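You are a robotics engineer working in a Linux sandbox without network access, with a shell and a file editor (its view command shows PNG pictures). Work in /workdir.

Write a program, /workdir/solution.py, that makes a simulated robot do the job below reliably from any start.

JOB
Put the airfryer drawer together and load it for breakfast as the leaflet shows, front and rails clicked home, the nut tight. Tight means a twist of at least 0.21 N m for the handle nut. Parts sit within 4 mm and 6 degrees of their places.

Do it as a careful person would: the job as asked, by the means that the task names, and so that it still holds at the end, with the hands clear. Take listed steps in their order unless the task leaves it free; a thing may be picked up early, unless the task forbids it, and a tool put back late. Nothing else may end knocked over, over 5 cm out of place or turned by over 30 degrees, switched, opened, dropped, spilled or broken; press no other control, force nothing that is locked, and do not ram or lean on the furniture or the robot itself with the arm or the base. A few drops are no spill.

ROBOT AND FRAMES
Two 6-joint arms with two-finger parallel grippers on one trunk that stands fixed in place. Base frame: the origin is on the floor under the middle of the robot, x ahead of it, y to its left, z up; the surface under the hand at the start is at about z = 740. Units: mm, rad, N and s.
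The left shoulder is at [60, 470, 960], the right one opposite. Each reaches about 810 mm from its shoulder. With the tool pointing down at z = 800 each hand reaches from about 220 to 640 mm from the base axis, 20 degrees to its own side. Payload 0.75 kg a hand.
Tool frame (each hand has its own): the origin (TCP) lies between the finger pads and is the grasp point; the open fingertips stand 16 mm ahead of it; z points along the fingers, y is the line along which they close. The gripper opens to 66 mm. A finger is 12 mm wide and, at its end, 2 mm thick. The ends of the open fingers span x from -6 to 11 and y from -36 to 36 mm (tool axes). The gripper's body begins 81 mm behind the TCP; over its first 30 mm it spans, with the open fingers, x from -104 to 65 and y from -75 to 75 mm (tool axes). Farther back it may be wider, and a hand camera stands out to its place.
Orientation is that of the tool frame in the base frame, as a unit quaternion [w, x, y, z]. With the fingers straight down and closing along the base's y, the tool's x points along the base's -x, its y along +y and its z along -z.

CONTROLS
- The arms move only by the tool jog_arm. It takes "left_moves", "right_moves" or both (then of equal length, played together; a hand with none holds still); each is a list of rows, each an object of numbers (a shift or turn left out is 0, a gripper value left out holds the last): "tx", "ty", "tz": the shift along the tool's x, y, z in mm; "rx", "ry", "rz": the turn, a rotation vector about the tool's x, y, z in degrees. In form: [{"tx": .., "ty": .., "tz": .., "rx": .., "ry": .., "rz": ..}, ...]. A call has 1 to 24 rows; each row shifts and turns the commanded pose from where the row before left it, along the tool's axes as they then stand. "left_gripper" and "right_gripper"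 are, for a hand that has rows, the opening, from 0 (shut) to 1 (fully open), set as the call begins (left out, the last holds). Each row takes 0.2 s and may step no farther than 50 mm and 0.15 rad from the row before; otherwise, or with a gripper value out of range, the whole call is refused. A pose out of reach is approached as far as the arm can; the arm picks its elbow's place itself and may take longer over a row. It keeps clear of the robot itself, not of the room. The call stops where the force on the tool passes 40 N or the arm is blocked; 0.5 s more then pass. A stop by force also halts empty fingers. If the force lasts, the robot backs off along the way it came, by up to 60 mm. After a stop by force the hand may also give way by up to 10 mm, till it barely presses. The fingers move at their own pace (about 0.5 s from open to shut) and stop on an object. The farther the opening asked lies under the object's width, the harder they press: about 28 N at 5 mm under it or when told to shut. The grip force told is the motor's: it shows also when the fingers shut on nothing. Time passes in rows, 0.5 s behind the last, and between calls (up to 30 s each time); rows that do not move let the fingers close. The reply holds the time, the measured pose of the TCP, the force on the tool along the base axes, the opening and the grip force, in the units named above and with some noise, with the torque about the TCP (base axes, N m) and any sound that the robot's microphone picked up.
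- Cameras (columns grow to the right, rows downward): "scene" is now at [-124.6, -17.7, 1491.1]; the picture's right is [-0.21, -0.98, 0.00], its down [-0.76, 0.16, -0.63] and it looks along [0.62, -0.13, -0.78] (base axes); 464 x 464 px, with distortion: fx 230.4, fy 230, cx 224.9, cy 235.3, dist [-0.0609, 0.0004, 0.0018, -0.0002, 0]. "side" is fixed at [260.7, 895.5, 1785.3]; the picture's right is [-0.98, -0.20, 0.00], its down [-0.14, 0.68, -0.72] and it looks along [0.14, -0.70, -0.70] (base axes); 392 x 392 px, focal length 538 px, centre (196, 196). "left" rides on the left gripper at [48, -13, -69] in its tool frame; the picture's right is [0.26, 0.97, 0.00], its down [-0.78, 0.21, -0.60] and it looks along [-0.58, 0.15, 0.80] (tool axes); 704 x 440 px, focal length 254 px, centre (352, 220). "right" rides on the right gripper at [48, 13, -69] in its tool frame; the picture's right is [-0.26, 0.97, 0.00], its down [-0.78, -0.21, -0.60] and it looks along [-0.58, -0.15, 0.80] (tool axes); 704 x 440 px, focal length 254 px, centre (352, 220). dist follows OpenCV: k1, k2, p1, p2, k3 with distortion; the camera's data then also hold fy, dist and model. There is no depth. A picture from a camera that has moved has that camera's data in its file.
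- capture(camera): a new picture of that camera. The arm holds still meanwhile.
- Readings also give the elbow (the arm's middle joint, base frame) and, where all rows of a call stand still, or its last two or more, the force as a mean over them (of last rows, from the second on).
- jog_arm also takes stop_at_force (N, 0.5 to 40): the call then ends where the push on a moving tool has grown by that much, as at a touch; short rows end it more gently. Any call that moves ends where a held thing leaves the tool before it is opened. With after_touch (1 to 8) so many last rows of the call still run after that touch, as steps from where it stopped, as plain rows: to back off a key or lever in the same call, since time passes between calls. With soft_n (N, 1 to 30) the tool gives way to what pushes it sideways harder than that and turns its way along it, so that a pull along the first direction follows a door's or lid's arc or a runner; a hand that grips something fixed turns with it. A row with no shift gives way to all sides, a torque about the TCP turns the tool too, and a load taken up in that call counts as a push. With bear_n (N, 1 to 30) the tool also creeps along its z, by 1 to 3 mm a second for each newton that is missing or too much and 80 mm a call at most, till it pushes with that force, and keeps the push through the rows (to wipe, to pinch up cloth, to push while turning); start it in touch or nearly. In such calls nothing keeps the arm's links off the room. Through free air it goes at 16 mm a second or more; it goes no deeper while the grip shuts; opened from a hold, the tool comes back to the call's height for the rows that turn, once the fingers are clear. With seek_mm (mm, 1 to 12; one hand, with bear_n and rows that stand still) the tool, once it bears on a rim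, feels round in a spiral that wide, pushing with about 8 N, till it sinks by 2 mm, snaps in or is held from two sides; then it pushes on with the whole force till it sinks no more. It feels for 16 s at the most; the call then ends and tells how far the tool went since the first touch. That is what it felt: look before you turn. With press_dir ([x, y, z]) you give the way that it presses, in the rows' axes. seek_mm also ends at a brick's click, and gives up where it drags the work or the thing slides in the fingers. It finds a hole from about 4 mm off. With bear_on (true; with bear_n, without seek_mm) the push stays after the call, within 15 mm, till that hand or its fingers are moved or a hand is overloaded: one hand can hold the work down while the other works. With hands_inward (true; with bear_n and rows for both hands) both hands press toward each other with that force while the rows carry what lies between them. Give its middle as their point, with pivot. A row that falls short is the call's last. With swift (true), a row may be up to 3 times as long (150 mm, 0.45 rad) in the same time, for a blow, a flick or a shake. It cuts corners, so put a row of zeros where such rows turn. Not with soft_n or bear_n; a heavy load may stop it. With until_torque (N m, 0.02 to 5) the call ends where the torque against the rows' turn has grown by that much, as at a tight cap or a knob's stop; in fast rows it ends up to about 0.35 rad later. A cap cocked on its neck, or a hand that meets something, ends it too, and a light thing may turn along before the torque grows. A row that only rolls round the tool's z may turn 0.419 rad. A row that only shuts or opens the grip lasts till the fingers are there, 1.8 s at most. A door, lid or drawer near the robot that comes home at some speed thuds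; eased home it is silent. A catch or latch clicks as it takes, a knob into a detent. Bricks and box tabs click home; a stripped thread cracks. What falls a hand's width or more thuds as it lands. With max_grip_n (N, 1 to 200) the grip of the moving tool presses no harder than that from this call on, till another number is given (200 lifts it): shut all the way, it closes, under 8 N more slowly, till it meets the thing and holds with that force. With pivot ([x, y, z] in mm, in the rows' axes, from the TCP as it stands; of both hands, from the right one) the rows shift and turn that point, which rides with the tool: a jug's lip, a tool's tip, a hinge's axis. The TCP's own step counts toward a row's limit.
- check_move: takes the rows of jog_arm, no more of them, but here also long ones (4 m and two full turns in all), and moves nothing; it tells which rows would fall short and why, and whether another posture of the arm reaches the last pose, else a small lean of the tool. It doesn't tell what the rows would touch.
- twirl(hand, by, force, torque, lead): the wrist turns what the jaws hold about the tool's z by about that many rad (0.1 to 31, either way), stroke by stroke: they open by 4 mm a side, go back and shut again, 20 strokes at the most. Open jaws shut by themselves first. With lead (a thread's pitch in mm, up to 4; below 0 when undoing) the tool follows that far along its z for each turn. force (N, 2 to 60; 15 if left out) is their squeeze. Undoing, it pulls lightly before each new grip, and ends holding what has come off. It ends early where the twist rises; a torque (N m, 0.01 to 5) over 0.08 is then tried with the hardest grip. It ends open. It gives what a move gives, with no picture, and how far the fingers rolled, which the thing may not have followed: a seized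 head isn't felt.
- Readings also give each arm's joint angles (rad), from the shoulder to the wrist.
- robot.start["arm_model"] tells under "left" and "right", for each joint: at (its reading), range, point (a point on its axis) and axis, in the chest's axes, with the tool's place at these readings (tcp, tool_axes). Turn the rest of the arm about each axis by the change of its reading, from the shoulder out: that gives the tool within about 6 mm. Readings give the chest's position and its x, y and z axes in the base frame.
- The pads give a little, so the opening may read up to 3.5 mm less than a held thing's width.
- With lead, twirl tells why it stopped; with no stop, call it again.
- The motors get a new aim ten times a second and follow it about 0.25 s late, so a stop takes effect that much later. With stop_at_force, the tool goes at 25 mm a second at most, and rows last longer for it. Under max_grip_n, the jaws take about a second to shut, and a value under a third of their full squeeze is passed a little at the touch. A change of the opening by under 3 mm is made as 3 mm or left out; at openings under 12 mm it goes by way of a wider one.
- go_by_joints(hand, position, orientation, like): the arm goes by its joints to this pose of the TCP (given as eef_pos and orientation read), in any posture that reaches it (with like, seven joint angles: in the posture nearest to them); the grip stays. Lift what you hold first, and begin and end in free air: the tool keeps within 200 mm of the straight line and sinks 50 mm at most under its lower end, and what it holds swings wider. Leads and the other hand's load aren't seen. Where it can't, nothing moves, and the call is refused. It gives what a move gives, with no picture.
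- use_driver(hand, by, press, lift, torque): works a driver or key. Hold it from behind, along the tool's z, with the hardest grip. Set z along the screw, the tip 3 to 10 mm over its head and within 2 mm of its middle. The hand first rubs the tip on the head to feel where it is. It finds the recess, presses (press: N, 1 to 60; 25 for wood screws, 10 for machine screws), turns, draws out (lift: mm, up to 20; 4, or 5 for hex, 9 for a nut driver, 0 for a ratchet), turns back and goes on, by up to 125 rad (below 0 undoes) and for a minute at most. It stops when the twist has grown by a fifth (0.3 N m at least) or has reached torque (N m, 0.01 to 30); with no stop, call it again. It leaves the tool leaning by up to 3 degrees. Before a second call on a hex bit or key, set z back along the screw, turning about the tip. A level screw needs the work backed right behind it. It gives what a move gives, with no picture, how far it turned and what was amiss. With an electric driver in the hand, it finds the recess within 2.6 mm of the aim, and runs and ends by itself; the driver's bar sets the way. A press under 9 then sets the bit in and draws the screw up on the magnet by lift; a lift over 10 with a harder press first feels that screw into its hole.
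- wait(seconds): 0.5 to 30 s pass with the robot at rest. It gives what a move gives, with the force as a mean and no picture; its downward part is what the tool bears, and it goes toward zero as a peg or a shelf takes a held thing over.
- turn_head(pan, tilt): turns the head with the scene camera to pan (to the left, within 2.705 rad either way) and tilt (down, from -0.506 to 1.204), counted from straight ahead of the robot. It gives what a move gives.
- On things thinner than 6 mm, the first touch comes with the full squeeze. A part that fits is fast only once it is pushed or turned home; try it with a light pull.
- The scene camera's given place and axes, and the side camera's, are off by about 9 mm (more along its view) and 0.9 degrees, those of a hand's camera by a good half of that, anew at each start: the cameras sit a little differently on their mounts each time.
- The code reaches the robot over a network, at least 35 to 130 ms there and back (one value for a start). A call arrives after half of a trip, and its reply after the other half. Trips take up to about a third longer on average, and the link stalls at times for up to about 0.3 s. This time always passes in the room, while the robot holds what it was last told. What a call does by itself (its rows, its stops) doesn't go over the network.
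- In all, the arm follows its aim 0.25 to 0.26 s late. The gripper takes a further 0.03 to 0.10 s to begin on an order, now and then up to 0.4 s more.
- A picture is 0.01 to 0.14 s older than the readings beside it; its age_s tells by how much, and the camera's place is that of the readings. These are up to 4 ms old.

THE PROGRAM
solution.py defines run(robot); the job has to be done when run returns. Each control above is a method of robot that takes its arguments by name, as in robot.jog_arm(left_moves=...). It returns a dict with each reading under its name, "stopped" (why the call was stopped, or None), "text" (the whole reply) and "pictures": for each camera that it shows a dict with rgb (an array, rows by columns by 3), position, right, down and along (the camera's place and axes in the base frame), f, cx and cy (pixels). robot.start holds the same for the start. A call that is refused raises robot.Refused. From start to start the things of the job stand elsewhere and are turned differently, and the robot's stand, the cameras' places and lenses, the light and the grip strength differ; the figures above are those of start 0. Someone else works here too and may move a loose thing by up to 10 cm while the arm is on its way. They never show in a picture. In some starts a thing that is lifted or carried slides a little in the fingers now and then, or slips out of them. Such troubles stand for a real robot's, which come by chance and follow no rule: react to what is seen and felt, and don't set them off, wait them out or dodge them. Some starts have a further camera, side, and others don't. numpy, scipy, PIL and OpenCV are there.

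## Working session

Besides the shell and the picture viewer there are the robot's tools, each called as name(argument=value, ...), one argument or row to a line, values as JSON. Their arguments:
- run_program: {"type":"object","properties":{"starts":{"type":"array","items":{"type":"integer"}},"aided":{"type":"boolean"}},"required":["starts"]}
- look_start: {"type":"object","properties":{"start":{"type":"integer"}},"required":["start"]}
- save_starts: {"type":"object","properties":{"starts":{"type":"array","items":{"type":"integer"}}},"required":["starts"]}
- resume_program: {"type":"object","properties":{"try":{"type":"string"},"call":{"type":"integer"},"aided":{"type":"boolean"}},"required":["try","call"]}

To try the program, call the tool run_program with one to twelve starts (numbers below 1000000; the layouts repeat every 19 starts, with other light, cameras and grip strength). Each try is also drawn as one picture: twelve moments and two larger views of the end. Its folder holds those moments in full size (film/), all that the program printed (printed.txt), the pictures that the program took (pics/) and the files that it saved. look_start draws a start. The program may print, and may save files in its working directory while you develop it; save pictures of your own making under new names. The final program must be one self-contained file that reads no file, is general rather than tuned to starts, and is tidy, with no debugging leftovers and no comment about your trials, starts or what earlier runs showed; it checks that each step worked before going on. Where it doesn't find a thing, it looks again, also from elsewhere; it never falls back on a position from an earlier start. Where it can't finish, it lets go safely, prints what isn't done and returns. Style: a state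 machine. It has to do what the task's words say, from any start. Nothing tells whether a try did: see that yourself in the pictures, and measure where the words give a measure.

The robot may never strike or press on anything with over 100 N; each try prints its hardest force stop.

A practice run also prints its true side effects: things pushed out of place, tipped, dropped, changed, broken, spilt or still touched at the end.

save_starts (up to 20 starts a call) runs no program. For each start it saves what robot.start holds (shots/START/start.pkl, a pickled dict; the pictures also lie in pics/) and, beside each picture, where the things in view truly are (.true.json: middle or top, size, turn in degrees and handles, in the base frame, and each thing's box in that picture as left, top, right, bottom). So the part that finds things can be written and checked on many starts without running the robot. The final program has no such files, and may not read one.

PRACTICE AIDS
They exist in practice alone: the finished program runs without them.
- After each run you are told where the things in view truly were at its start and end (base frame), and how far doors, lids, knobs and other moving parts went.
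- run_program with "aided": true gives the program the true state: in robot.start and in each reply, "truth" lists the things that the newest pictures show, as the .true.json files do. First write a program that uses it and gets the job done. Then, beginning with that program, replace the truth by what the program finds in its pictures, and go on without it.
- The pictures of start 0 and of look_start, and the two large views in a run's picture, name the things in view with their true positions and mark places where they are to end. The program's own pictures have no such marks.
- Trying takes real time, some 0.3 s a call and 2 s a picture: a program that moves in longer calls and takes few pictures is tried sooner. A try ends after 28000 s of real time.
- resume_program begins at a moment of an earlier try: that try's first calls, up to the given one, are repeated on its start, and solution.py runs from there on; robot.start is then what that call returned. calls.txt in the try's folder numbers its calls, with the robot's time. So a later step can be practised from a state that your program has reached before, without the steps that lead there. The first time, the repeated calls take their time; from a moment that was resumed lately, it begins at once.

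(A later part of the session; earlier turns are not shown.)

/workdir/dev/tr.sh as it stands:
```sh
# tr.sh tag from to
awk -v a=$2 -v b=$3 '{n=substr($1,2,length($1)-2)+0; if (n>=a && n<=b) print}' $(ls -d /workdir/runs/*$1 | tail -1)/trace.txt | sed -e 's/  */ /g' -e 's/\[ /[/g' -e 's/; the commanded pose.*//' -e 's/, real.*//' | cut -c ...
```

run_program(
  starts=[424,426,429,437,439,444,454,455,456,457,458,459],
  aided=true,
)

```text
start 424: the program ran to its end; ended at 2097 s after 1235 calls; force stops 0; side effects: none; picture: runs/056_start424/film.png
truly, at the start (base frame, mm): fryer pan middle [558.0, -153.0, 789.0], turned -86.0 degrees; drawer handle middle [404.0, -287.0, 757.0], turned -89.0 degrees; crisper plate middle [584.0, 121.0, 773.0], turned 152.0 degrees; teal egg mould middle [393.0, 85.0, 768.0], turned -9.0 degrees; orange egg mould middle [326.0, 31.0, 768.0], turned -97.0 degrees; orange egg mould middle [459.0, 333.0, 766.0], turned -20.0 degrees; teal egg mould middle [520.0, 368.0, 760.0], turned -153.0 degrees; sausage spit middle [477.0, -410.0, 763.0], turned -89.0 degrees; sausage spit middle [478.0, -450.0, 763.0], turned -89.0 degrees; sausage spit middle [478.0, -490.0, 763.0], turned -89.0 degrees; sausage spit middle [479.0, -530.0, 763.0], turned -89.0 degrees; drawer front middle [539.0, -309.0, 790.0], turned -89.0 degrees; handle nut middle [355.0, -296.0, 755.0], turned 78.0 degrees; notched rail middle [401.0, -107.0, 761.0], turned -89.0 degrees; notched rail middle [349.0, -108.0, 761.0], turned -89.0 degrees; white kitchen board middle [476.0, -126.0, 755.0], turned -89.0 degrees
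truly, at the end (base frame, mm): fryer pan middle [413.0, -42.0, 789.0], turned -5.0 degrees; drawer handle middle [569.0, -58.0, 812.0], turned -8.0 degrees; crisper plate middle [403.0, -40.0, 777.0], turned 175.0 degrees; teal egg mould middle [362.0, -1.0, 772.0], turned -91.0 degrees; orange egg mould middle [451.0, -9.0, 772.0], turned -118.0 degrees; orange egg mould middle [355.0, -72.0, 772.0], turned -117.0 degrees; teal egg mould middle [445.0, -80.0, 772.0], turned -83.0 degrees; sausage spit middle [342.0, -40.0, 832.0], turned -6.0 degrees; sausage spit middle [422.0, -47.0, 832.0], turned -5.0 degrees; sausage spit middle [462.0, -51.0, 832.0], turned -6.0 degrees; sausage spit middle [382.0, -44.0, 832.0], turned -5.0 degrees; drawer front middle [522.0, -53.0, 800.0], turned -6.0 degrees; handle nut middle [534.0, -54.0, 829.0], turned -25.0 degrees; notched rail middle [409.0, 37.0, 827.0], turned -5.0 degrees; notched rail middle [395.0, -120.0, 827.0], turned 175.0 degrees
[956] check: the rail does not sit in its place
[1234] The drawer is put together and loaded.
JUDGE 14/14 seen, worst 2.4 
calls 1235 clock 2097 real 1983 cpu 236 troubles 1

start 426: the program ran to its end; ended at 356 s after 199 calls; force stops 0; side effects: none; picture: runs/056_start426/film.png
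truly, at the start (base frame, mm): fryer pan middle [610.0, 56.0, 789.0], turned -102.0 degrees; drawer handle middle [351.0, -220.0, 757.0], turned 176.0 degrees; crisper plate middle [572.0, 382.0, 773.0], turned 82.0 degrees; teal egg mould middle [327.0, 328.0, 768.0], turned 30.0 degrees; orange egg mould middle [365.0, 179.0, 768.0], turned 87.0 degrees; orange egg mould middle [405.0, 341.0, 768.0], turned -91.0 degrees; teal egg mould middle [428.0, 534.0, 760.0], turned -120.0 degrees; sausage spit middle [474.0, -270.0, 763.0], turned -91.0 degrees; sausage spit middle [473.0, -310.0, 763.0], turned -91.0 degrees; sausage spit middle [472.0, -350.0, 763.0], turned -91.0 degrees; sausage spit middle [471.0, -390.0, 763.0], turned -91.0 degrees; drawer front middle [540.0, -171.0, 790.0], turned -91.0 degrees; handle nut middle [348.0, -143.0, 755.0], turned -91.0 degrees; notched rail middle [409.0, 36.0, 761.0], turned -91.0 degrees; notched rail middle [357.0, 37.0, 761.0], turned -91.0 degrees; white kitchen board middle [484.0, 15.0, 755.0], turned -91.0 degrees
truly, at the end (base frame, mm): fryer pan middle [426.0, -14.0, 789.0], turned -179.0 degrees; drawer handle middle [351.0, -220.0, 757.0], turned 176.0 degrees; crisper plate middle [572.0, 382.0, 773.0], turned 82.0 degrees; teal egg mould middle [327.0, 328.0, 768.0], turned 30.0 degrees; orange egg mould middle [365.0, 179.0, 768.0], turned 87.0 degrees; orange egg mould middle [405.0, 341.0, 768.0], turned -91.0 degrees; teal egg mould middle [428.0, 534.0, 760.0], turned -120.0 degrees; sausage spit middle [474.0, -271.0, 763.0], turned -91.0 degrees; sausage spit middle [473.0, -310.0, 763.0], turned -91.0 degrees; sausage spit middle [472.0, -350.0, 763.0], turned -91.0 degrees; sausage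 spit middle [471.0, -390.0, 763.0], turned -91.0 degrees; drawer front middle [534.0, -233.0, 772.0], turned 89.0 degrees; handle nut middle [348.0, -143.0, 755.0], turned -91.0 degrees; notched rail middle [572.0, 229.0, 761.0], turned -11.0 degrees; notched rail middle [622.0, -363.0, 761.0], turned -92.0 degrees; white kitchen board middle [484.0, 15.0, 755.0], turned -91.0 degrees
[182] fit_in: the right hand was stopped on its way: stopped in row 8 (right hand): the held thi
[183] recover: the front has left the fingers
[186] decide: there is no way to put the front in
[188] decide: there is no way to put the front in
[190] decide: there is no way to put the front in
[192] decide: there is no way to put the front in
[194] decide: there is no way to put the front in
[196] decide: there is no way to put the front in
[198] decide: there is no way to put the front in
JUDGE 14/14 seen, worst 514.0 handle[-78 205 -55]y-5t0 plate[-141 -393   -4]y81t0 mould[  60 -308   -4]y0t0 mould[ 114 -158   -4]y0t0 mould[  71 -319   -4]y0t0
calls 199 clock 352 real 503 cpu 91 troubles 9

start 429: the program ran to its end; ended at 2041 s after 1230 calls; force stops 0; side effects: none; picture: runs/056_start429/film.png
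truly, at the start (base frame, mm): fryer pan middle [579.0, -33.0, 789.0], turned 72.0 degrees; drawer handle middle [410.0, -162.0, 757.0], turned -77.0 degrees; crisper plate middle [605.0, 207.0, 769.0], turned -6.0 degrees; teal egg mould middle [315.0, 185.0, 766.0], turned -6.0 degrees; orange egg mould middle [313.0, 411.0, 765.0], turned -103.0 degrees; orange egg mould middle [491.0, 523.0, 760.0], turned -116.0 degrees; teal egg mould middle [439.0, 396.0, 768.0], turned -94.0 degrees; sausage spit middle [486.0, -304.0, 763.0], turned -90.0 degrees; sausage spit middle [486.0, -344.0, 763.0], turned -90.0 degrees; sausage spit middle [486.0, -384.0, 763.0], turned -90.0 degrees; sausage spit middle [486.0, -424.0, 763.0], turned -90.0 degrees; drawer front middle [550.0, -204.0, 790.0], turned -90.0 degrees; handle nut middle [358.0, -180.0, 755.0], turned -90.0 degrees; notched rail middle [433.0, 11.0, 753.0], turned 97.0 degrees; notched rail middle [363.0, 0.0, 761.0], turned -90.0 degrees; white kitchen board middle [490.0, -20.0, 755.0], turned -90.0 degrees
truly, at the end (base frame, mm): fryer pan middle [410.0, -5.0, 789.0], turned 176.0 degrees; drawer handle middle [254.0, 5.0, 812.0], turned 177.0 degrees; crisper plate middle [423.0, -7.0, 777.0], turned -4.0 degrees; teal egg mould middle [465.0, -46.0, 772.0], turned 107.0 degrees; orange egg mould middle [375.0, -39.0, 772.0], turned 58.0 degrees; orange egg mould middle [470.0, 26.0, 772.0], turned 151.0 degrees; teal egg mould middle [381.0, 32.0, 772.0], turned -175.0 degrees; sausage spit middle [402.0, 1.0, 832.0], turned 176.0 degrees; sausage spit middle [442.0, -1.0, 832.0], turned 176.0 degrees; sausage spit middle [363.0, 4.0, 832.0], turned 176.0 degrees; sausage spit middle [482.0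, -4.0, 832.0], turned 176.0 degrees; drawer front middle [301.0, 3.0, 800.0], turned 176.0 degrees; handle nut middle [289.0, 4.0, 829.0], turned -177.0 degrees; notched rail middle [427.0, 73.0, 827.0], turned 176.0 degrees; notched rail middle [416.0, -84.0, 827.0], turned 176.0 degrees
[1229] The drawer is put together and loaded.
JUDGE 14/14 seen, worst 2.3 
calls 1230 clock 2041 real 1875 cpu 212 troubles 0

start 437: the program ran to its end; ended at 2118 s after 1295 calls; force stops 0; side effects: none; picture: runs/056_start437/film.png
truly, at the start (base frame, mm): fryer pan middle [495.0, -111.0, 789.0], turned -90.0 degrees; drawer handle middle [365.0, -280.0, 757.0], turned -90.0 degrees; crisper plate middle [535.0, 117.0, 773.0], turned -19.0 degrees; teal egg mould middle [280.0, 211.0, 768.0], turned -127.0 degrees; orange egg mould middle [352.0, 76.0, 768.0], turned -170.0 degrees; orange egg mould middle [360.0, 167.0, 768.0], turned 88.0 degrees; teal egg mould middle [411.0, 311.0, 768.0], turned 70.0 degrees; sausage spit middle [436.0, -404.0, 763.0], turned -90.0 degrees; sausage spit middle [436.0, -444.0, 763.0], turned -90.0 degrees; sausage spit middle [436.0, -484.0, 763.0], turned -90.0 degrees; sausage spit middle [436.0, -524.0, 763.0], turned -90.0 degrees; drawer front middle [500.0, -304.0, 790.0], turned -90.0 degrees; handle nut middle [308.0, -280.0, 755.0], turned -90.0 degrees; notched rail middle [365.0, -100.0, 761.0], turned -90.0 degrees; notched rail middle [322.0, -116.0, 753.0], turned 82.0 degrees; white kitchen board middle [440.0, -120.0, 755.0], turned -90.0 degrees
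truly, at the end (base frame, mm): fryer pan middle [407.0, -58.0, 789.0], turned -46.0 degrees; drawer handle middle [516.0, -171.0, 812.0], turned -48.0 degrees; crisper plate middle [400.0, -50.0, 777.0], turned -45.0 degrees; teal egg mould middle [394.0, 7.0, 772.0], turned -146.0 degrees; orange egg mould middle [457.0, -57.0, 772.0], turned 168.0 degrees; orange egg mould middle [343.0, -44.0, 772.0], turned 71.0 degrees; teal egg mould middle [406.0, -107.0, 772.0], turned 148.0 degrees; sausage spit middle [355.0, -10.0, 832.0], turned -46.0 degrees; sausage spit middle [383.0, -37.0, 832.0], turned -46.0 degrees; sausage spit middle [410.0, -67.0, 832.0], turned -46.0 degrees; sausage spit middle [439.0, -96.0, 832.0], turned -46.0 degrees; drawer front middle [484.0, -136.0, 800.0], turned -46.0 degrees; handle nut middle [492.0, -145.0, 829.0], turned 176.0 degrees; notched rail middle [343.0, -104.0, 827.0], turned -46.0 degrees; notched rail middle [455.0, 5.0, 827.0], turned 134.0 degrees; orange t-shirt middle [634.0, 554.0, 775.0], its own corners (two of the hem, then the upper outer ends) [[693.0, 579.0, 741.0], [643.0, 532.0, 741.0], [528.0, 565.0, 741.0], [609.0, 593.0, 741.0]], the middle of its top edge [618.0, 575.0, 817.0], 17% lying open
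[812] check: the teal mould does not sit in its place
[1023] push_home: the rail did not click home
[1294] The drawer is put together and loaded.
JUDGE 14/14 seen, worst 2.1 
calls 1295 clock 2118 real 2106 cpu 289 troubles 2

start 439: the program ran to its end; ended at 2087 s after 1313 calls; force stops 0; side effects: none; picture: runs/056_start439/film.png
truly, at the start (base frame, mm): fryer pan middle [588.0, -123.0, 789.0], turned 131.0 degrees; drawer handle middle [416.0, -290.0, 757.0], turned -88.0 degrees; crisper plate middle [599.0, 175.0, 769.0], turned 176.0 degrees; teal egg mould middle [322.0, 49.0, 768.0], turned -21.0 degrees; orange egg mould middle [321.0, 221.0, 768.0], turned -70.0 degrees; orange egg mould middle [475.0, 300.0, 768.0], turned -176.0 degrees; teal egg mould middle [479.0, 380.0, 760.0], turned 146.0 degrees; sausage spit middle [491.0, -413.0, 763.0], turned -88.0 degrees; sausage spit middle [493.0, -453.0, 763.0], turned -88.0 degrees; sausage spit middle [494.0, -493.0, 763.0], turned -88.0 degrees; sausage spit middle [495.0, -533.0, 763.0], turned -88.0 degrees; drawer front middle [552.0, -310.0, 790.0], turned -88.0 degrees; handle nut middle [343.0, -303.0, 755.0], turned 43.0 degrees; notched rail middle [411.0, -110.0, 761.0], turned -88.0 degrees; notched rail middle [359.0, -112.0, 761.0], turned -88.0 degrees; white kitchen board middle [486.0, -128.0, 755.0], turned -88.0 degrees
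truly, at the end (base frame, mm): fryer pan middle [422.0, -27.0, 789.0], turned -66.0 degrees; drawer handle middle [488.0, -169.0, 812.0], turned -64.0 degrees; crisper plate middle [417.0, -17.0, 777.0], turned 114.0 degrees; teal egg mould middle [431.0, 39.0, 772.0], turned 8.0 degrees; orange egg mould middle [468.0, -43.0, 772.0], turned -166.0 degrees; orange egg mould middle [366.0, 10.0, 772.0], turned 116.0 degrees; teal egg mould middle [402.0, -72.0, 772.0], turned 165.0 degrees; sausage spit middle [389.0, 37.0, 832.0], turned -66.0 degrees; sausage spit middle [406.0, 1.0, 832.0], turned -66.0 degrees; sausage spit middle [422.0, -36.0, 832.0], turned -66.0 degrees; sausage spit middle [438.0, -72.0, 832.0], turned -66.0 degrees; drawer front middle [467.0, -127.0, 800.0], turned -66.0 degrees; handle nut middle [472.0, -138.0, 829.0], turned 87.0 degrees; notched rail middle [489.0, 16.0, 827.0], turned 114.0 degrees; notched rail middle [346.0, -48.0, 827.0], turned -66.0 degrees
[215] fetch: the front is no longer before the fingers
[1312] The drawer is put together and loaded.
JUDGE 14/14 seen, worst 2.6 
calls 1313 clock 2086 real 1992 cpu 221 troubles 1

start 444: the program ran to its end; ended at 2387 s after 1386 calls; force stops 0; side effects: none; picture: runs/056_start444/film.png
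truly, at the start (base frame, mm): fryer pan middle [590.0, -210.0, 789.0], turned -163.0 degrees; drawer handle middle [415.0, -330.0, 757.0], turned -90.0 degrees; crisper plate middle [623.0, 112.0, 769.0], turned -105.0 degrees; teal egg mould middle [386.0, 294.0, 765.0], turned -38.0 degrees; orange egg mould middle [315.0, 60.0, 766.0], turned 121.0 degrees; orange egg mould middle [485.0, 294.0, 765.0], turned -70.0 degrees; teal egg mould middle [407.0, 151.0, 768.0], turned -33.0 degrees; sausage spit middle [486.0, -455.0, 763.0], turned -90.0 degrees; sausage spit middle [486.0, -495.0, 763.0], turned -90.0 degrees; sausage spit middle [486.0, -535.0, 763.0], turned -90.0 degrees; sausage spit middle [486.0, -575.0, 763.0], turned -90.0 degrees; drawer front middle [550.0, -354.0, 790.0], turned -90.0 degrees; handle nut middle [358.0, -330.0, 755.0], turned -90.0 degrees; notched rail middle [403.0, -139.0, 753.0], turned 87.0 degrees; notched rail middle [363.0, -150.0, 761.0], turned -90.0 degrees; white kitchen board middle [490.0, -170.0, 755.0], turned -90.0 degrees
truly, at the end (base frame, mm): fryer pan middle [422.0, -42.0, 789.0], turned 8.0 degrees; drawer handle middle [577.0, -22.0, 813.0], turned 4.0 degrees; crisper plate middle [410.0, -43.0, 777.0], turned 8.0 degrees; teal egg mould middle [460.0, -73.0, 772.0], turned -100.0 degrees; orange egg mould middle [370.0, -86.0, 772.0], turned -146.0 degrees; orange egg mould middle [449.0, -1.0, 772.0], turned -151.0 degrees; teal egg mould middle [360.0, -14.0, 772.0], turned 34.0 degrees; sausage spit middle [431.0, -45.0, 832.0], turned 8.0 degrees; sausage spit middle [471.0, -40.0, 832.0], turned 8.0 degrees; sausage spit middle [352.0, -55.0, 832.0], turned 8.0 degrees; sausage spit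 middle [391.0, -51.0, 832.0], turned 8.0 degrees; drawer front middle [530.0, -27.0, 801.0], turned 8.0 degrees; handle nut middle [542.0, -25.0, 830.0], turned 32.0 degrees; notched rail middle [421.0, -121.0, 827.0], turned -172.0 degrees; notched rail middle [400.0, 34.0, 827.0], turned 8.0 degrees
[942] decide: there is no way to put the orange mould in
[1054] check: the orange mould does not sit in its place
[1385] The drawer is put together and loaded.
JUDGE 14/14 seen, worst 2.2 
calls 1386 clock 2387 real 2208 cpu 289 troubles 2

start 454: the program ran to its end; ended at 2042 s after 1240 calls; force stops 0; side effects: none; picture: runs/056_start454/film.png
truly, at the start (base frame, mm): fryer pan middle [596.0, -104.0, 789.0], turned 0.0 degrees; drawer handle middle [309.0, -408.0, 754.0], turned 77.0 degrees; crisper plate middle [625.0, 154.0, 769.0], turned -97.0 degrees; teal egg mould middle [431.0, 60.0, 768.0], turned 56.0 degrees; orange egg mould middle [343.0, 130.0, 768.0], turned -17.0 degrees; orange egg mould middle [405.0, 205.0, 768.0], turned -90.0 degrees; teal egg mould middle [449.0, 297.0, 768.0], turned 129.0 degrees; sausage spit middle [486.0, -405.0, 763.0], turned -90.0 degrees; sausage spit middle [486.0, -445.0, 763.0], turned -90.0 degrees; sausage spit middle [486.0, -485.0, 763.0], turned -90.0 degrees; sausage spit middle [486.0, -525.0, 763.0], turned -90.0 degrees; drawer front middle [550.0, -304.0, 790.0], turned -90.0 degrees; handle nut middle [358.0, -280.0, 755.0], turned -90.0 degrees; notched rail middle [415.0, -100.0, 761.0], turned -90.0 degrees; notched rail middle [363.0, -100.0, 761.0], turned -90.0 degrees; white kitchen board middle [490.0, -120.0, 755.0], turned -90.0 degrees
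truly, at the end (base frame, mm): fryer pan middle [427.0, -17.0, 789.0], turned -76.0 degrees; drawer handle middle [465.0, -169.0, 812.0], turned -75.0 degrees; crisper plate middle [425.0, -6.0, 777.0], turned -76.0 degrees; teal egg mould middle [449.0, 46.0, 772.0], turned 49.0 degrees; orange egg mould middle [379.0, 29.0, 772.0], turned -76.0 degrees; orange egg mould middle [471.0, -42.0, 772.0], turned -180.0 degrees; teal egg mould middle [401.0, -59.0, 772.0], turned 158.0 degrees; sausage spit middle [407.0, 51.0, 832.0], turned -77.0 degrees; sausage spit middle [435.0, -65.0, 832.0], turned -76.0 degrees; sausage spit middle [416.0, 12.0, 832.0], turned -77.0 degrees; sausage spit middle [425.0, -26.0, 832.0], turned -76.0 degrees; drawer front middle [453.0, -124.0, 800.0], turned -76.0 degrees; handle nut middle [456.0, -135.0, 829.0], turned -58.0 degrees; notched rail middle [501.0, 12.0, 827.0], turned -76.0 degrees; notched rail middle [348.0, -25.0, 827.0], turned -76.0 degrees
[1037] insert: the spit does not come into line with its seat
[1239] The drawer is put together and loaded.
JUDGE 14/14 seen, worst 1.7 
calls 1240 clock 2042 real 1974 cpu 230 troubles 1

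start 455: the program ran to its end; ended at 1887 s after 1123 calls; force stops 0; side effects: none; picture: runs/056_start455/film.png
truly, at the start (base frame, mm): fryer pan middle [530.0, 47.0, 789.0], turned -175.0 degrees; drawer handle middle [379.0, -145.0, 757.0], turned 75.0 degrees; crisper plate middle [532.0, 285.0, 773.0], turned 74.0 degrees; teal egg mould middle [322.0, 217.0, 768.0], turned -106.0 degrees; orange egg mould middle [278.0, 443.0, 768.0], turned -2.0 degrees; orange egg mould middle [429.0, 483.0, 765.0], turned -144.0 degrees; teal egg mould middle [349.0, 426.0, 768.0], turned -89.0 degrees; sausage spit middle [440.0, -263.0, 763.0], turned -89.0 degrees; sausage spit middle [441.0, -303.0, 763.0], turned -89.0 degrees; sausage spit middle [441.0, -343.0, 763.0], turned -89.0 degrees; sausage spit middle [442.0, -383.0, 763.0], turned -89.0 degrees; drawer front middle [503.0, -161.0, 790.0], turned -89.0 degrees; handle nut middle [310.0, -140.0, 755.0], turned -89.0 degrees; notched rail middle [365.0, 41.0, 761.0], turned -89.0 degrees; notched rail middle [313.0, 40.0, 761.0], turned -89.0 degrees; white kitchen board middle [440.0, 22.0, 755.0], turned -89.0 degrees
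truly, at the end (base frame, mm): fryer pan middle [380.0, 21.0, 789.0], turned -180.0 degrees; drawer handle middle [225.0, 19.0, 812.0], turned 179.0 degrees; crisper plate middle [393.0, 21.0, 777.0], turned 1.0 degrees; teal egg mould middle [439.0, -15.0, 772.0], turned -30.0 degrees; orange egg mould middle [438.0, 57.0, 772.0], turned -139.0 degrees; orange egg mould middle [349.0, -16.0, 772.0], turned -141.0 degrees; teal egg mould middle [348.0, 56.0, 772.0], turned -119.0 degrees; sausage spit middle [452.0, 26.0, 832.0], turned -179.0 degrees; sausage spit middle [413.0, 26.0, 832.0], turned -180.0 degrees; sausage spit middle [333.0, 26.0, 832.0], turned -180.0 degrees; sausage spit middle [373.0, 26.0, 832.0], turned -180.0 degrees; drawer front middle [271.0, 20.0, 800.0], turned -180.0 degrees; handle nut middle [259.0, 20.0, 828.0], turned 38.0 degrees; notched rail middle [391.0, 99.0, 827.0], turned 0.0 degrees; notched rail middle [393.0, -58.0, 827.0], turned -180.0 degrees
[828] check: the rail does not sit in its place
[1122] The drawer is put together and loaded.
JUDGE 14/14 seen, worst 2.8 
calls 1123 clock 1887 real 1949 cpu 200 troubles 1

start 456: the program ran to its end; ended at 1976 s after 1117 calls; force stops 0; side effects: none; picture: runs/056_start456/film.png
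truly, at the start (base frame, mm): fryer pan middle [495.0, -111.0, 789.0], turned -90.0 degrees; drawer handle middle [365.0, -280.0, 757.0], turned -90.0 degrees; crisper plate middle [535.0, 117.0, 773.0], turned -19.0 degrees; teal egg mould middle [280.0, 211.0, 768.0], turned -127.0 degrees; orange egg mould middle [352.0, 76.0, 768.0], turned -170.0 degrees; orange egg mould middle [360.0, 167.0, 768.0], turned 88.0 degrees; teal egg mould middle [411.0, 311.0, 768.0], turned 70.0 degrees; sausage spit middle [436.0, -405.0, 763.0], turned -90.0 degrees; sausage spit middle [436.0, -445.0, 763.0], turned -90.0 degrees; sausage spit middle [436.0, -485.0, 763.0], turned -90.0 degrees; sausage spit middle [436.0, -525.0, 763.0], turned -90.0 degrees; drawer front middle [500.0, -304.0, 790.0], turned -90.0 degrees; handle nut middle [308.0, -280.0, 755.0], turned -90.0 degrees; notched rail middle [365.0, -100.0, 761.0], turned -90.0 degrees; notched rail middle [322.0, -116.0, 753.0], turned 82.0 degrees; white kitchen board middle [440.0, -120.0, 755.0], turned -90.0 degrees
truly, at the end (base frame, mm): fryer pan middle [347.0, -60.0, 789.0], turned -95.0 degrees; drawer handle middle [333.0, -215.0, 812.0], turned -98.0 degrees; crisper plate middle [349.0, -50.0, 777.0], turned -95.0 degrees; teal egg mould middle [389.0, -8.0, 772.0], turned 149.0 degrees; orange egg mould middle [317.0, -2.0, 772.0], turned 144.0 degrees; orange egg mould middle [381.0, -98.0, 772.0], turned 10.0 degrees; teal egg mould middle [309.0, -91.0, 772.0], turned 93.0 degrees; sausage spit middle [349.0, 12.0, 832.0], turned -95.0 degrees; sausage spit middle [347.0, -28.0, 832.0], turned -95.0 degrees; sausage spit middle [342.0, -68.0, 832.0], turned -95.0 degrees; sausage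 spit middle [339.0, -108.0, 832.0], turned -95.0 degrees; drawer front middle [338.0, -169.0, 800.0], turned -95.0 degrees; handle nut middle [337.0, -181.0, 829.0], turned -91.0 degrees; notched rail middle [426.0, -55.0, 827.0], turned -95.0 degrees; notched rail middle [270.0, -42.0, 827.0], turned 85.0 degrees; orange t-shirt middle [634.0, 554.0, 775.0], its own corners (two of the hem, then the upper outer ends) [[694.0, 578.0, 741.0], [643.0, 531.0, 741.0], [528.0, 565.0, 741.0], [610.0, 593.0, 741.0]], the middle of its top edge [618.0, 575.0, 817.0], 17% lying open
[739] insert: the teal mould does not come into line with its seat
[1116] The drawer is put together and loaded.
JUDGE 14/14 seen, worst 1.9 
calls 1117 clock 1976 real 1796 cpu 210 troubles 1

start 457: the program ran to its end; ended at 1967 s after 1160 calls; force stops 0; side effects: none; picture: runs/056_start457/film.png
truly, at the start (base frame, mm): fryer pan middle [545.0, -61.0, 789.0], turned -90.0 degrees; drawer handle middle [415.0, -230.0, 757.0], turned -90.0 degrees; crisper plate middle [559.0, 236.0, 773.0], turned 88.0 degrees; teal egg mould middle [330.0, 223.0, 768.0], turned 18.0 degrees; orange egg mould middle [330.0, 355.0, 768.0], turned 148.0 degrees; orange egg mould middle [406.0, 274.0, 768.0], turned -96.0 degrees; teal egg mould middle [504.0, 490.0, 760.0], turned 124.0 degrees; sausage spit middle [486.0, -355.0, 763.0], turned -90.0 degrees; sausage spit middle [486.0, -395.0, 763.0], turned -90.0 degrees; sausage spit middle [486.0, -435.0, 763.0], turned -90.0 degrees; sausage spit middle [486.0, -475.0, 763.0], turned -90.0 degrees; drawer front middle [550.0, -254.0, 790.0], turned -90.0 degrees; handle nut middle [371.0, -212.0, 755.0], turned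 -100.0 degrees; notched rail middle [415.0, -50.0, 761.0], turned -90.0 degrees; notched rail middle [363.0, -50.0, 761.0], turned -90.0 degrees; white kitchen board middle [490.0, -70.0, 755.0], turned -90.0 degrees
truly, at the end (base frame, mm): fryer pan middle [435.0, -21.0, 789.0], turned -79.0 degrees; drawer handle middle [465.0, -175.0, 812.0], turned -79.0 degrees; crisper plate middle [434.0, -11.0, 777.0], turned 101.0 degrees; teal egg mould middle [461.0, 40.0, 772.0], turned -47.0 degrees; orange egg mould middle [477.0, -48.0, 772.0], turned 14.0 degrees; orange egg mould middle [390.0, 27.0, 772.0], turned -129.0 degrees; teal egg mould middle [407.0, -61.0, 772.0], turned 89.0 degrees; sausage spit middle [432.0, -30.0, 832.0], turned -79.0 degrees; sausage spit middle [424.0, 9.0, 832.0], turned -79.0 degrees; sausage spit middle [440.0, -69.0, 832.0], turned -79.0 degrees; sausage spit middle [416.0, 48.0, 832.0], turned -80.0 degrees; drawer front middle [455.0, -129.0, 800.0], turned -79.0 degrees; handle nut middle [457.0, -141.0, 829.0], turned -172.0 degrees; notched rail middle [510.0, 5.0, 827.0], turned -79.0 degrees; notched rail middle [355.0, -25.0, 827.0], turned -79.0 degrees
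[911] check: the rail does not sit in its place
[1159] The drawer is put together and loaded.
JUDGE 14/14 seen, worst 2.0 
calls 1160 clock 1967 real 1880 cpu 199 troubles 1

start 458: the program ran to its end; ended at 1911 s after 1162 calls; force stops 0; side effects: none; picture: runs/056_start458/film.png
truly, at the start (base frame, mm): fryer pan middle [588.0, -123.0, 789.0], turned 131.0 degrees; drawer handle middle [416.0, -290.0, 757.0], turned -88.0 degrees; crisper plate middle [599.0, 175.0, 769.0], turned 176.0 degrees; teal egg mould middle [322.0, 49.0, 768.0], turned -21.0 degrees; orange egg mould middle [321.0, 221.0, 768.0], turned -70.0 degrees; orange egg mould middle [475.0, 300.0, 768.0], turned -176.0 degrees; teal egg mould middle [479.0, 380.0, 760.0], turned 146.0 degrees; sausage spit middle [491.0, -413.0, 763.0], turned -88.0 degrees; sausage spit middle [493.0, -453.0, 763.0], turned -88.0 degrees; sausage spit middle [494.0, -493.0, 763.0], turned -88.0 degrees; sausage spit middle [495.0, -533.0, 763.0], turned -88.0 degrees; drawer front middle [552.0, -310.0, 790.0], turned -88.0 degrees; handle nut middle [343.0, -303.0, 755.0], turned 43.0 degrees; notched rail middle [411.0, -110.0, 761.0], turned -88.0 degrees; notched rail middle [359.0, -112.0, 761.0], turned -88.0 degrees; white kitchen board middle [486.0, -128.0, 755.0], turned -88.0 degrees
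truly, at the end (base frame, mm): fryer pan middle [423.0, -45.0, 789.0], turned -67.0 degrees; drawer handle middle [483.0, -189.0, 812.0], turned -70.0 degrees; crisper plate middle [419.0, -34.0, 777.0], turned 113.0 degrees; teal egg mould middle [435.0, 21.0, 772.0], turned -1.0 degrees; orange egg mould middle [470.0, -62.0, 772.0], turned -179.0 degrees; orange egg mould middle [368.0, -7.0, 772.0], turned 114.0 degrees; teal egg mould middle [403.0, -90.0, 772.0], turned 167.0 degrees; sausage spit middle [391.0, 20.0, 832.0], turned -67.0 degrees; sausage spit middle [422.0, -54.0, 832.0], turned -67.0 degrees; sausage spit middle [407.0, -16.0, 832.0], turned -67.0 degrees; sausage spit middle [438.0, -90.0, 832.0], turned -67.0 degrees; drawer front middle [465.0, -146.0, 800.0], turned -67.0 degrees; handle nut middle [470.0, -157.0, 829.0], turned 84.0 degrees; notched rail middle [491.0, -4.0, 827.0], turned 113.0 degrees; notched rail middle [346.0, -64.0, 827.0], turned -67.0 degrees
[1161] The drawer is put together and loaded.
JUDGE 14/14 seen, worst 1.8 
calls 1162 clock 1911 real 1855 cpu 195 troubles 0

start 459: the program ran to its end; ended at 2226 s after 1290 calls; force stops 0; side effects: none; picture: runs/056_start459/film.png
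truly, at the start (base frame, mm): fryer pan middle [623.0, -133.0, 789.0], turned 96.0 degrees; drawer handle middle [315.0, -375.0, 755.0], turned 106.0 degrees; crisper plate middle [589.0, 145.0, 773.0], turned 146.0 degrees; teal egg mould middle [360.0, 281.0, 768.0], turned 158.0 degrees; orange egg mould middle [327.0, 155.0, 768.0], turned 35.0 degrees; orange egg mould middle [409.0, 185.0, 768.0], turned 164.0 degrees; teal egg mould middle [482.0, 335.0, 768.0], turned -140.0 degrees; sausage spit middle [486.0, -398.0, 763.0], turned -90.0 degrees; sausage spit middle [486.0, -438.0, 763.0], turned -90.0 degrees; sausage spit middle [486.0, -478.0, 763.0], turned -90.0 degrees; sausage spit middle [486.0, -518.0, 763.0], turned -90.0 degrees; drawer front middle [550.0, -297.0, 790.0], turned -90.0 degrees; handle nut middle [357.0, -273.0, 755.0], turned -90.0 degrees; notched rail middle [414.0, -93.0, 761.0], turned -90.0 degrees; notched rail middle [355.0, -78.0, 753.0], turned -100.0 degrees; white kitchen board middle [489.0, -113.0, 755.0], turned -90.0 degrees
truly, at the end (base frame, mm): fryer pan middle [430.0, -61.0, 789.0], turned -79.0 degrees; drawer handle middle [459.0, -214.0, 812.0], turned -82.0 degrees; crisper plate middle [428.0, -49.0, 777.0], turned 101.0 degrees; teal egg mould middle [454.0, 2.0, 772.0], turned 172.0 degrees; orange egg mould middle [472.0, -86.0, 772.0], turned -74.0 degrees; orange egg mould middle [384.0, -12.0, 772.0], turned 143.0 degrees; teal egg mould middle [402.0, -100.0, 772.0], turned -129.0 degrees; sausage spit middle [427.0, -69.0, 832.0], turned -79.0 degrees; sausage spit middle [410.0, 9.0, 832.0], turned -79.0 degrees; sausage spit middle [418.0, -30.0, 832.0], turned -79.0 degrees; sausage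 spit middle [435.0, -108.0, 832.0], turned -79.0 degrees; drawer front middle [451.0, -168.0, 800.0], turned -79.0 degrees; handle nut middle [453.0, -180.0, 829.0], turned -82.0 degrees; notched rail middle [504.0, -34.0, 827.0], turned -79.0 degrees; notched rail middle [350.0, -65.0, 827.0], turned 101.0 degrees
[774] fetch: the teal mould is no longer before the fingers
[991] check: the rail does not sit in its place
[1071] check: the rail does not sit in its place
[1289] The drawer is put together and loaded.
JUDGE 14/14 seen, worst 2.1 
calls 1290 clock 2226 real 2051 cpu 214 troubles 3
```

```bash
cd /workdir/dev; cp -r ../src /tmp/src_056; sh tr.sh 056_start426 140 200 220
```

```text
[144] look r board:0.85/37 pan:0.84/95 
[146] look r pan:0.82/79 
[152] closed 2.8 [-0.9 -0. 0.5] rot[-0. -0.2 -0. ]
[154] look r pan:0.81/58 grip [-0.6 0.8 -0.3] rot[0.5 0.2 1.2] w2.8
[156] look r pan:0.82/62 grip [-0.1 0.5 -0. ] rot[0.3 -0.2 4.8] w3.6
[158] look r pan:0.79/59 grip [0.3 0.7 -0. ] rot[0.2 -0.3 0.9] w2.8
[160] look r pan:0.81/63 grip [0.2 0.7 -0.2] rot[-0.1 0.1 -0.1] w2.8
[162] look r pan:0.80/61 grip [0.2 0.7 -0.2] rot[-0.1 0.1 -0.9] w2.8
[164] == search pan (287 s
[167] look r board:0.85/58 pan:0.79/92 plate:0.84/63 handle:0.82/34 rail:0.84/40 
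[167] == arrange (292 s
[167] == fetch front cost 2.9 right lean 10 at [0. 0. 76.] final (292 s
[170] look r board:0.86/40 pan:0.75/60 front:0.85/73 spit:0.83/34 spit:0.84/30 spit:0.81/33 spit:0.83/32 
[172] look r pan:0.75/57 front:0.82/97 spit:0.84/31 spit:0.82/32 
[179] closed 19.3 [-0.9 -0. 0.7] rot[-0. 0. -0.]
[181] look r pan:0.80/43 front:0.82/95 spit:0.84/33 spit:0.84/34 grip [-0.7 -0.3 1.4] rot[-1.1 -0.1 -0.3] w19.3
[181] == fit_in front (316 s
[182] jog_arm: stopped in row 8 (right hand): the held thing left the tool
[182] !! fit_in: the right hand was stopped on its way: stopped in row 8 (right hand): the held thing left the tool
[182] == recover (318 s
[183] look r board:0.84/52 pan:0.77/43 front:0.18/62 spit:0.85/37 spit:0.82/35 spit:0.82/37 spit:0.31/36 rail:0.85/43 grip [-0.7 -0.3 1.4] rot[-1.1 -0.1 -0.3] w0.0
[183] !! recover: the front has left the fingers
[183] == recover (318 s
[183] == search front (318 s
[186] look r board:0.85/64 pan:0.68/55 plate:0.84/37 spit:0.85/28 spit:0.84/31 spit:0.84/30 spit:0.42/25 handle:0.83/34 rail:0.85/40 
[186] !! decide: there is no way to put the front in
[186] == recover (323 s
[186] == search front (323 s
[188] look r board:0.85/70 pan:0.80/27 front:0.63/58 spit:0.85/30 spit:0.85/33 spit:0.85/36 handle:0.78/32 
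[188] == arrange (326 s
[188] !! decide: there is no way to put the front in
[188] == recover (326 s
[188] == search front (326 s
[190] look r board:0.85/70 pan:0.79/42 front:0.67/58 spit:0.85/31 spit:0.85/32 spit:0.85/37 handle:0.78/32 
[190] == arrange (332 s
[190] !! decide: there is no way to put the front in
[190] == recover (332 s
[190] == search front (332 s
[192] look r board:0.85/69 pan:0.78/43 front:0.66/58 spit:0.85/31 spit:0.85/32 spit:0.85/37 handle:0.78/32 
[192] == arrange (337 s
[192] !! decide: there is no way to put the front in
[192] == recover (337 s
[192] == search front (337 s
[194] look r board:0.85/69 pan:0.78/42 front:0.69/59 spit:0.85/32 spit:0.85/32 spit:0.85/37 handle:0.78/32 
[194] == arrange (342 s
[194] !! decide: there is no way to put the front in
[194] == recover (342 s
[194] == search front (342 s
[196] look r board:0.85/68 pan:0.78/43 front:0.74/59 spit:0.85/31 spit:0.85/32 spit:0.85/37 handle:0.78/32 
[196] == arrange (347 s
[196] !! decide: there is no way to put the front in
[196] == recover (347 s
[196] == search front (347 s
[198] look r board:0.85/70 pan:0.78/40 front:0.77/59 spit:0.85/31 spit:0.85/32 spit:0.85/37 handle:0.77/32 
[198] == arrange (352 s
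[198] !! decide: there is no way to put the front in
[198] == recover (352 s
[199] JUDGE 14/14 seen, worst 514.0 handle[-78 205 -55]y-5t0 plate[-141 -393 -4]y81t0 mould[60 -308 -4]y0t0 mould[114 -158 -4]y0t0 mould[71 -319 -4]y0t0
```

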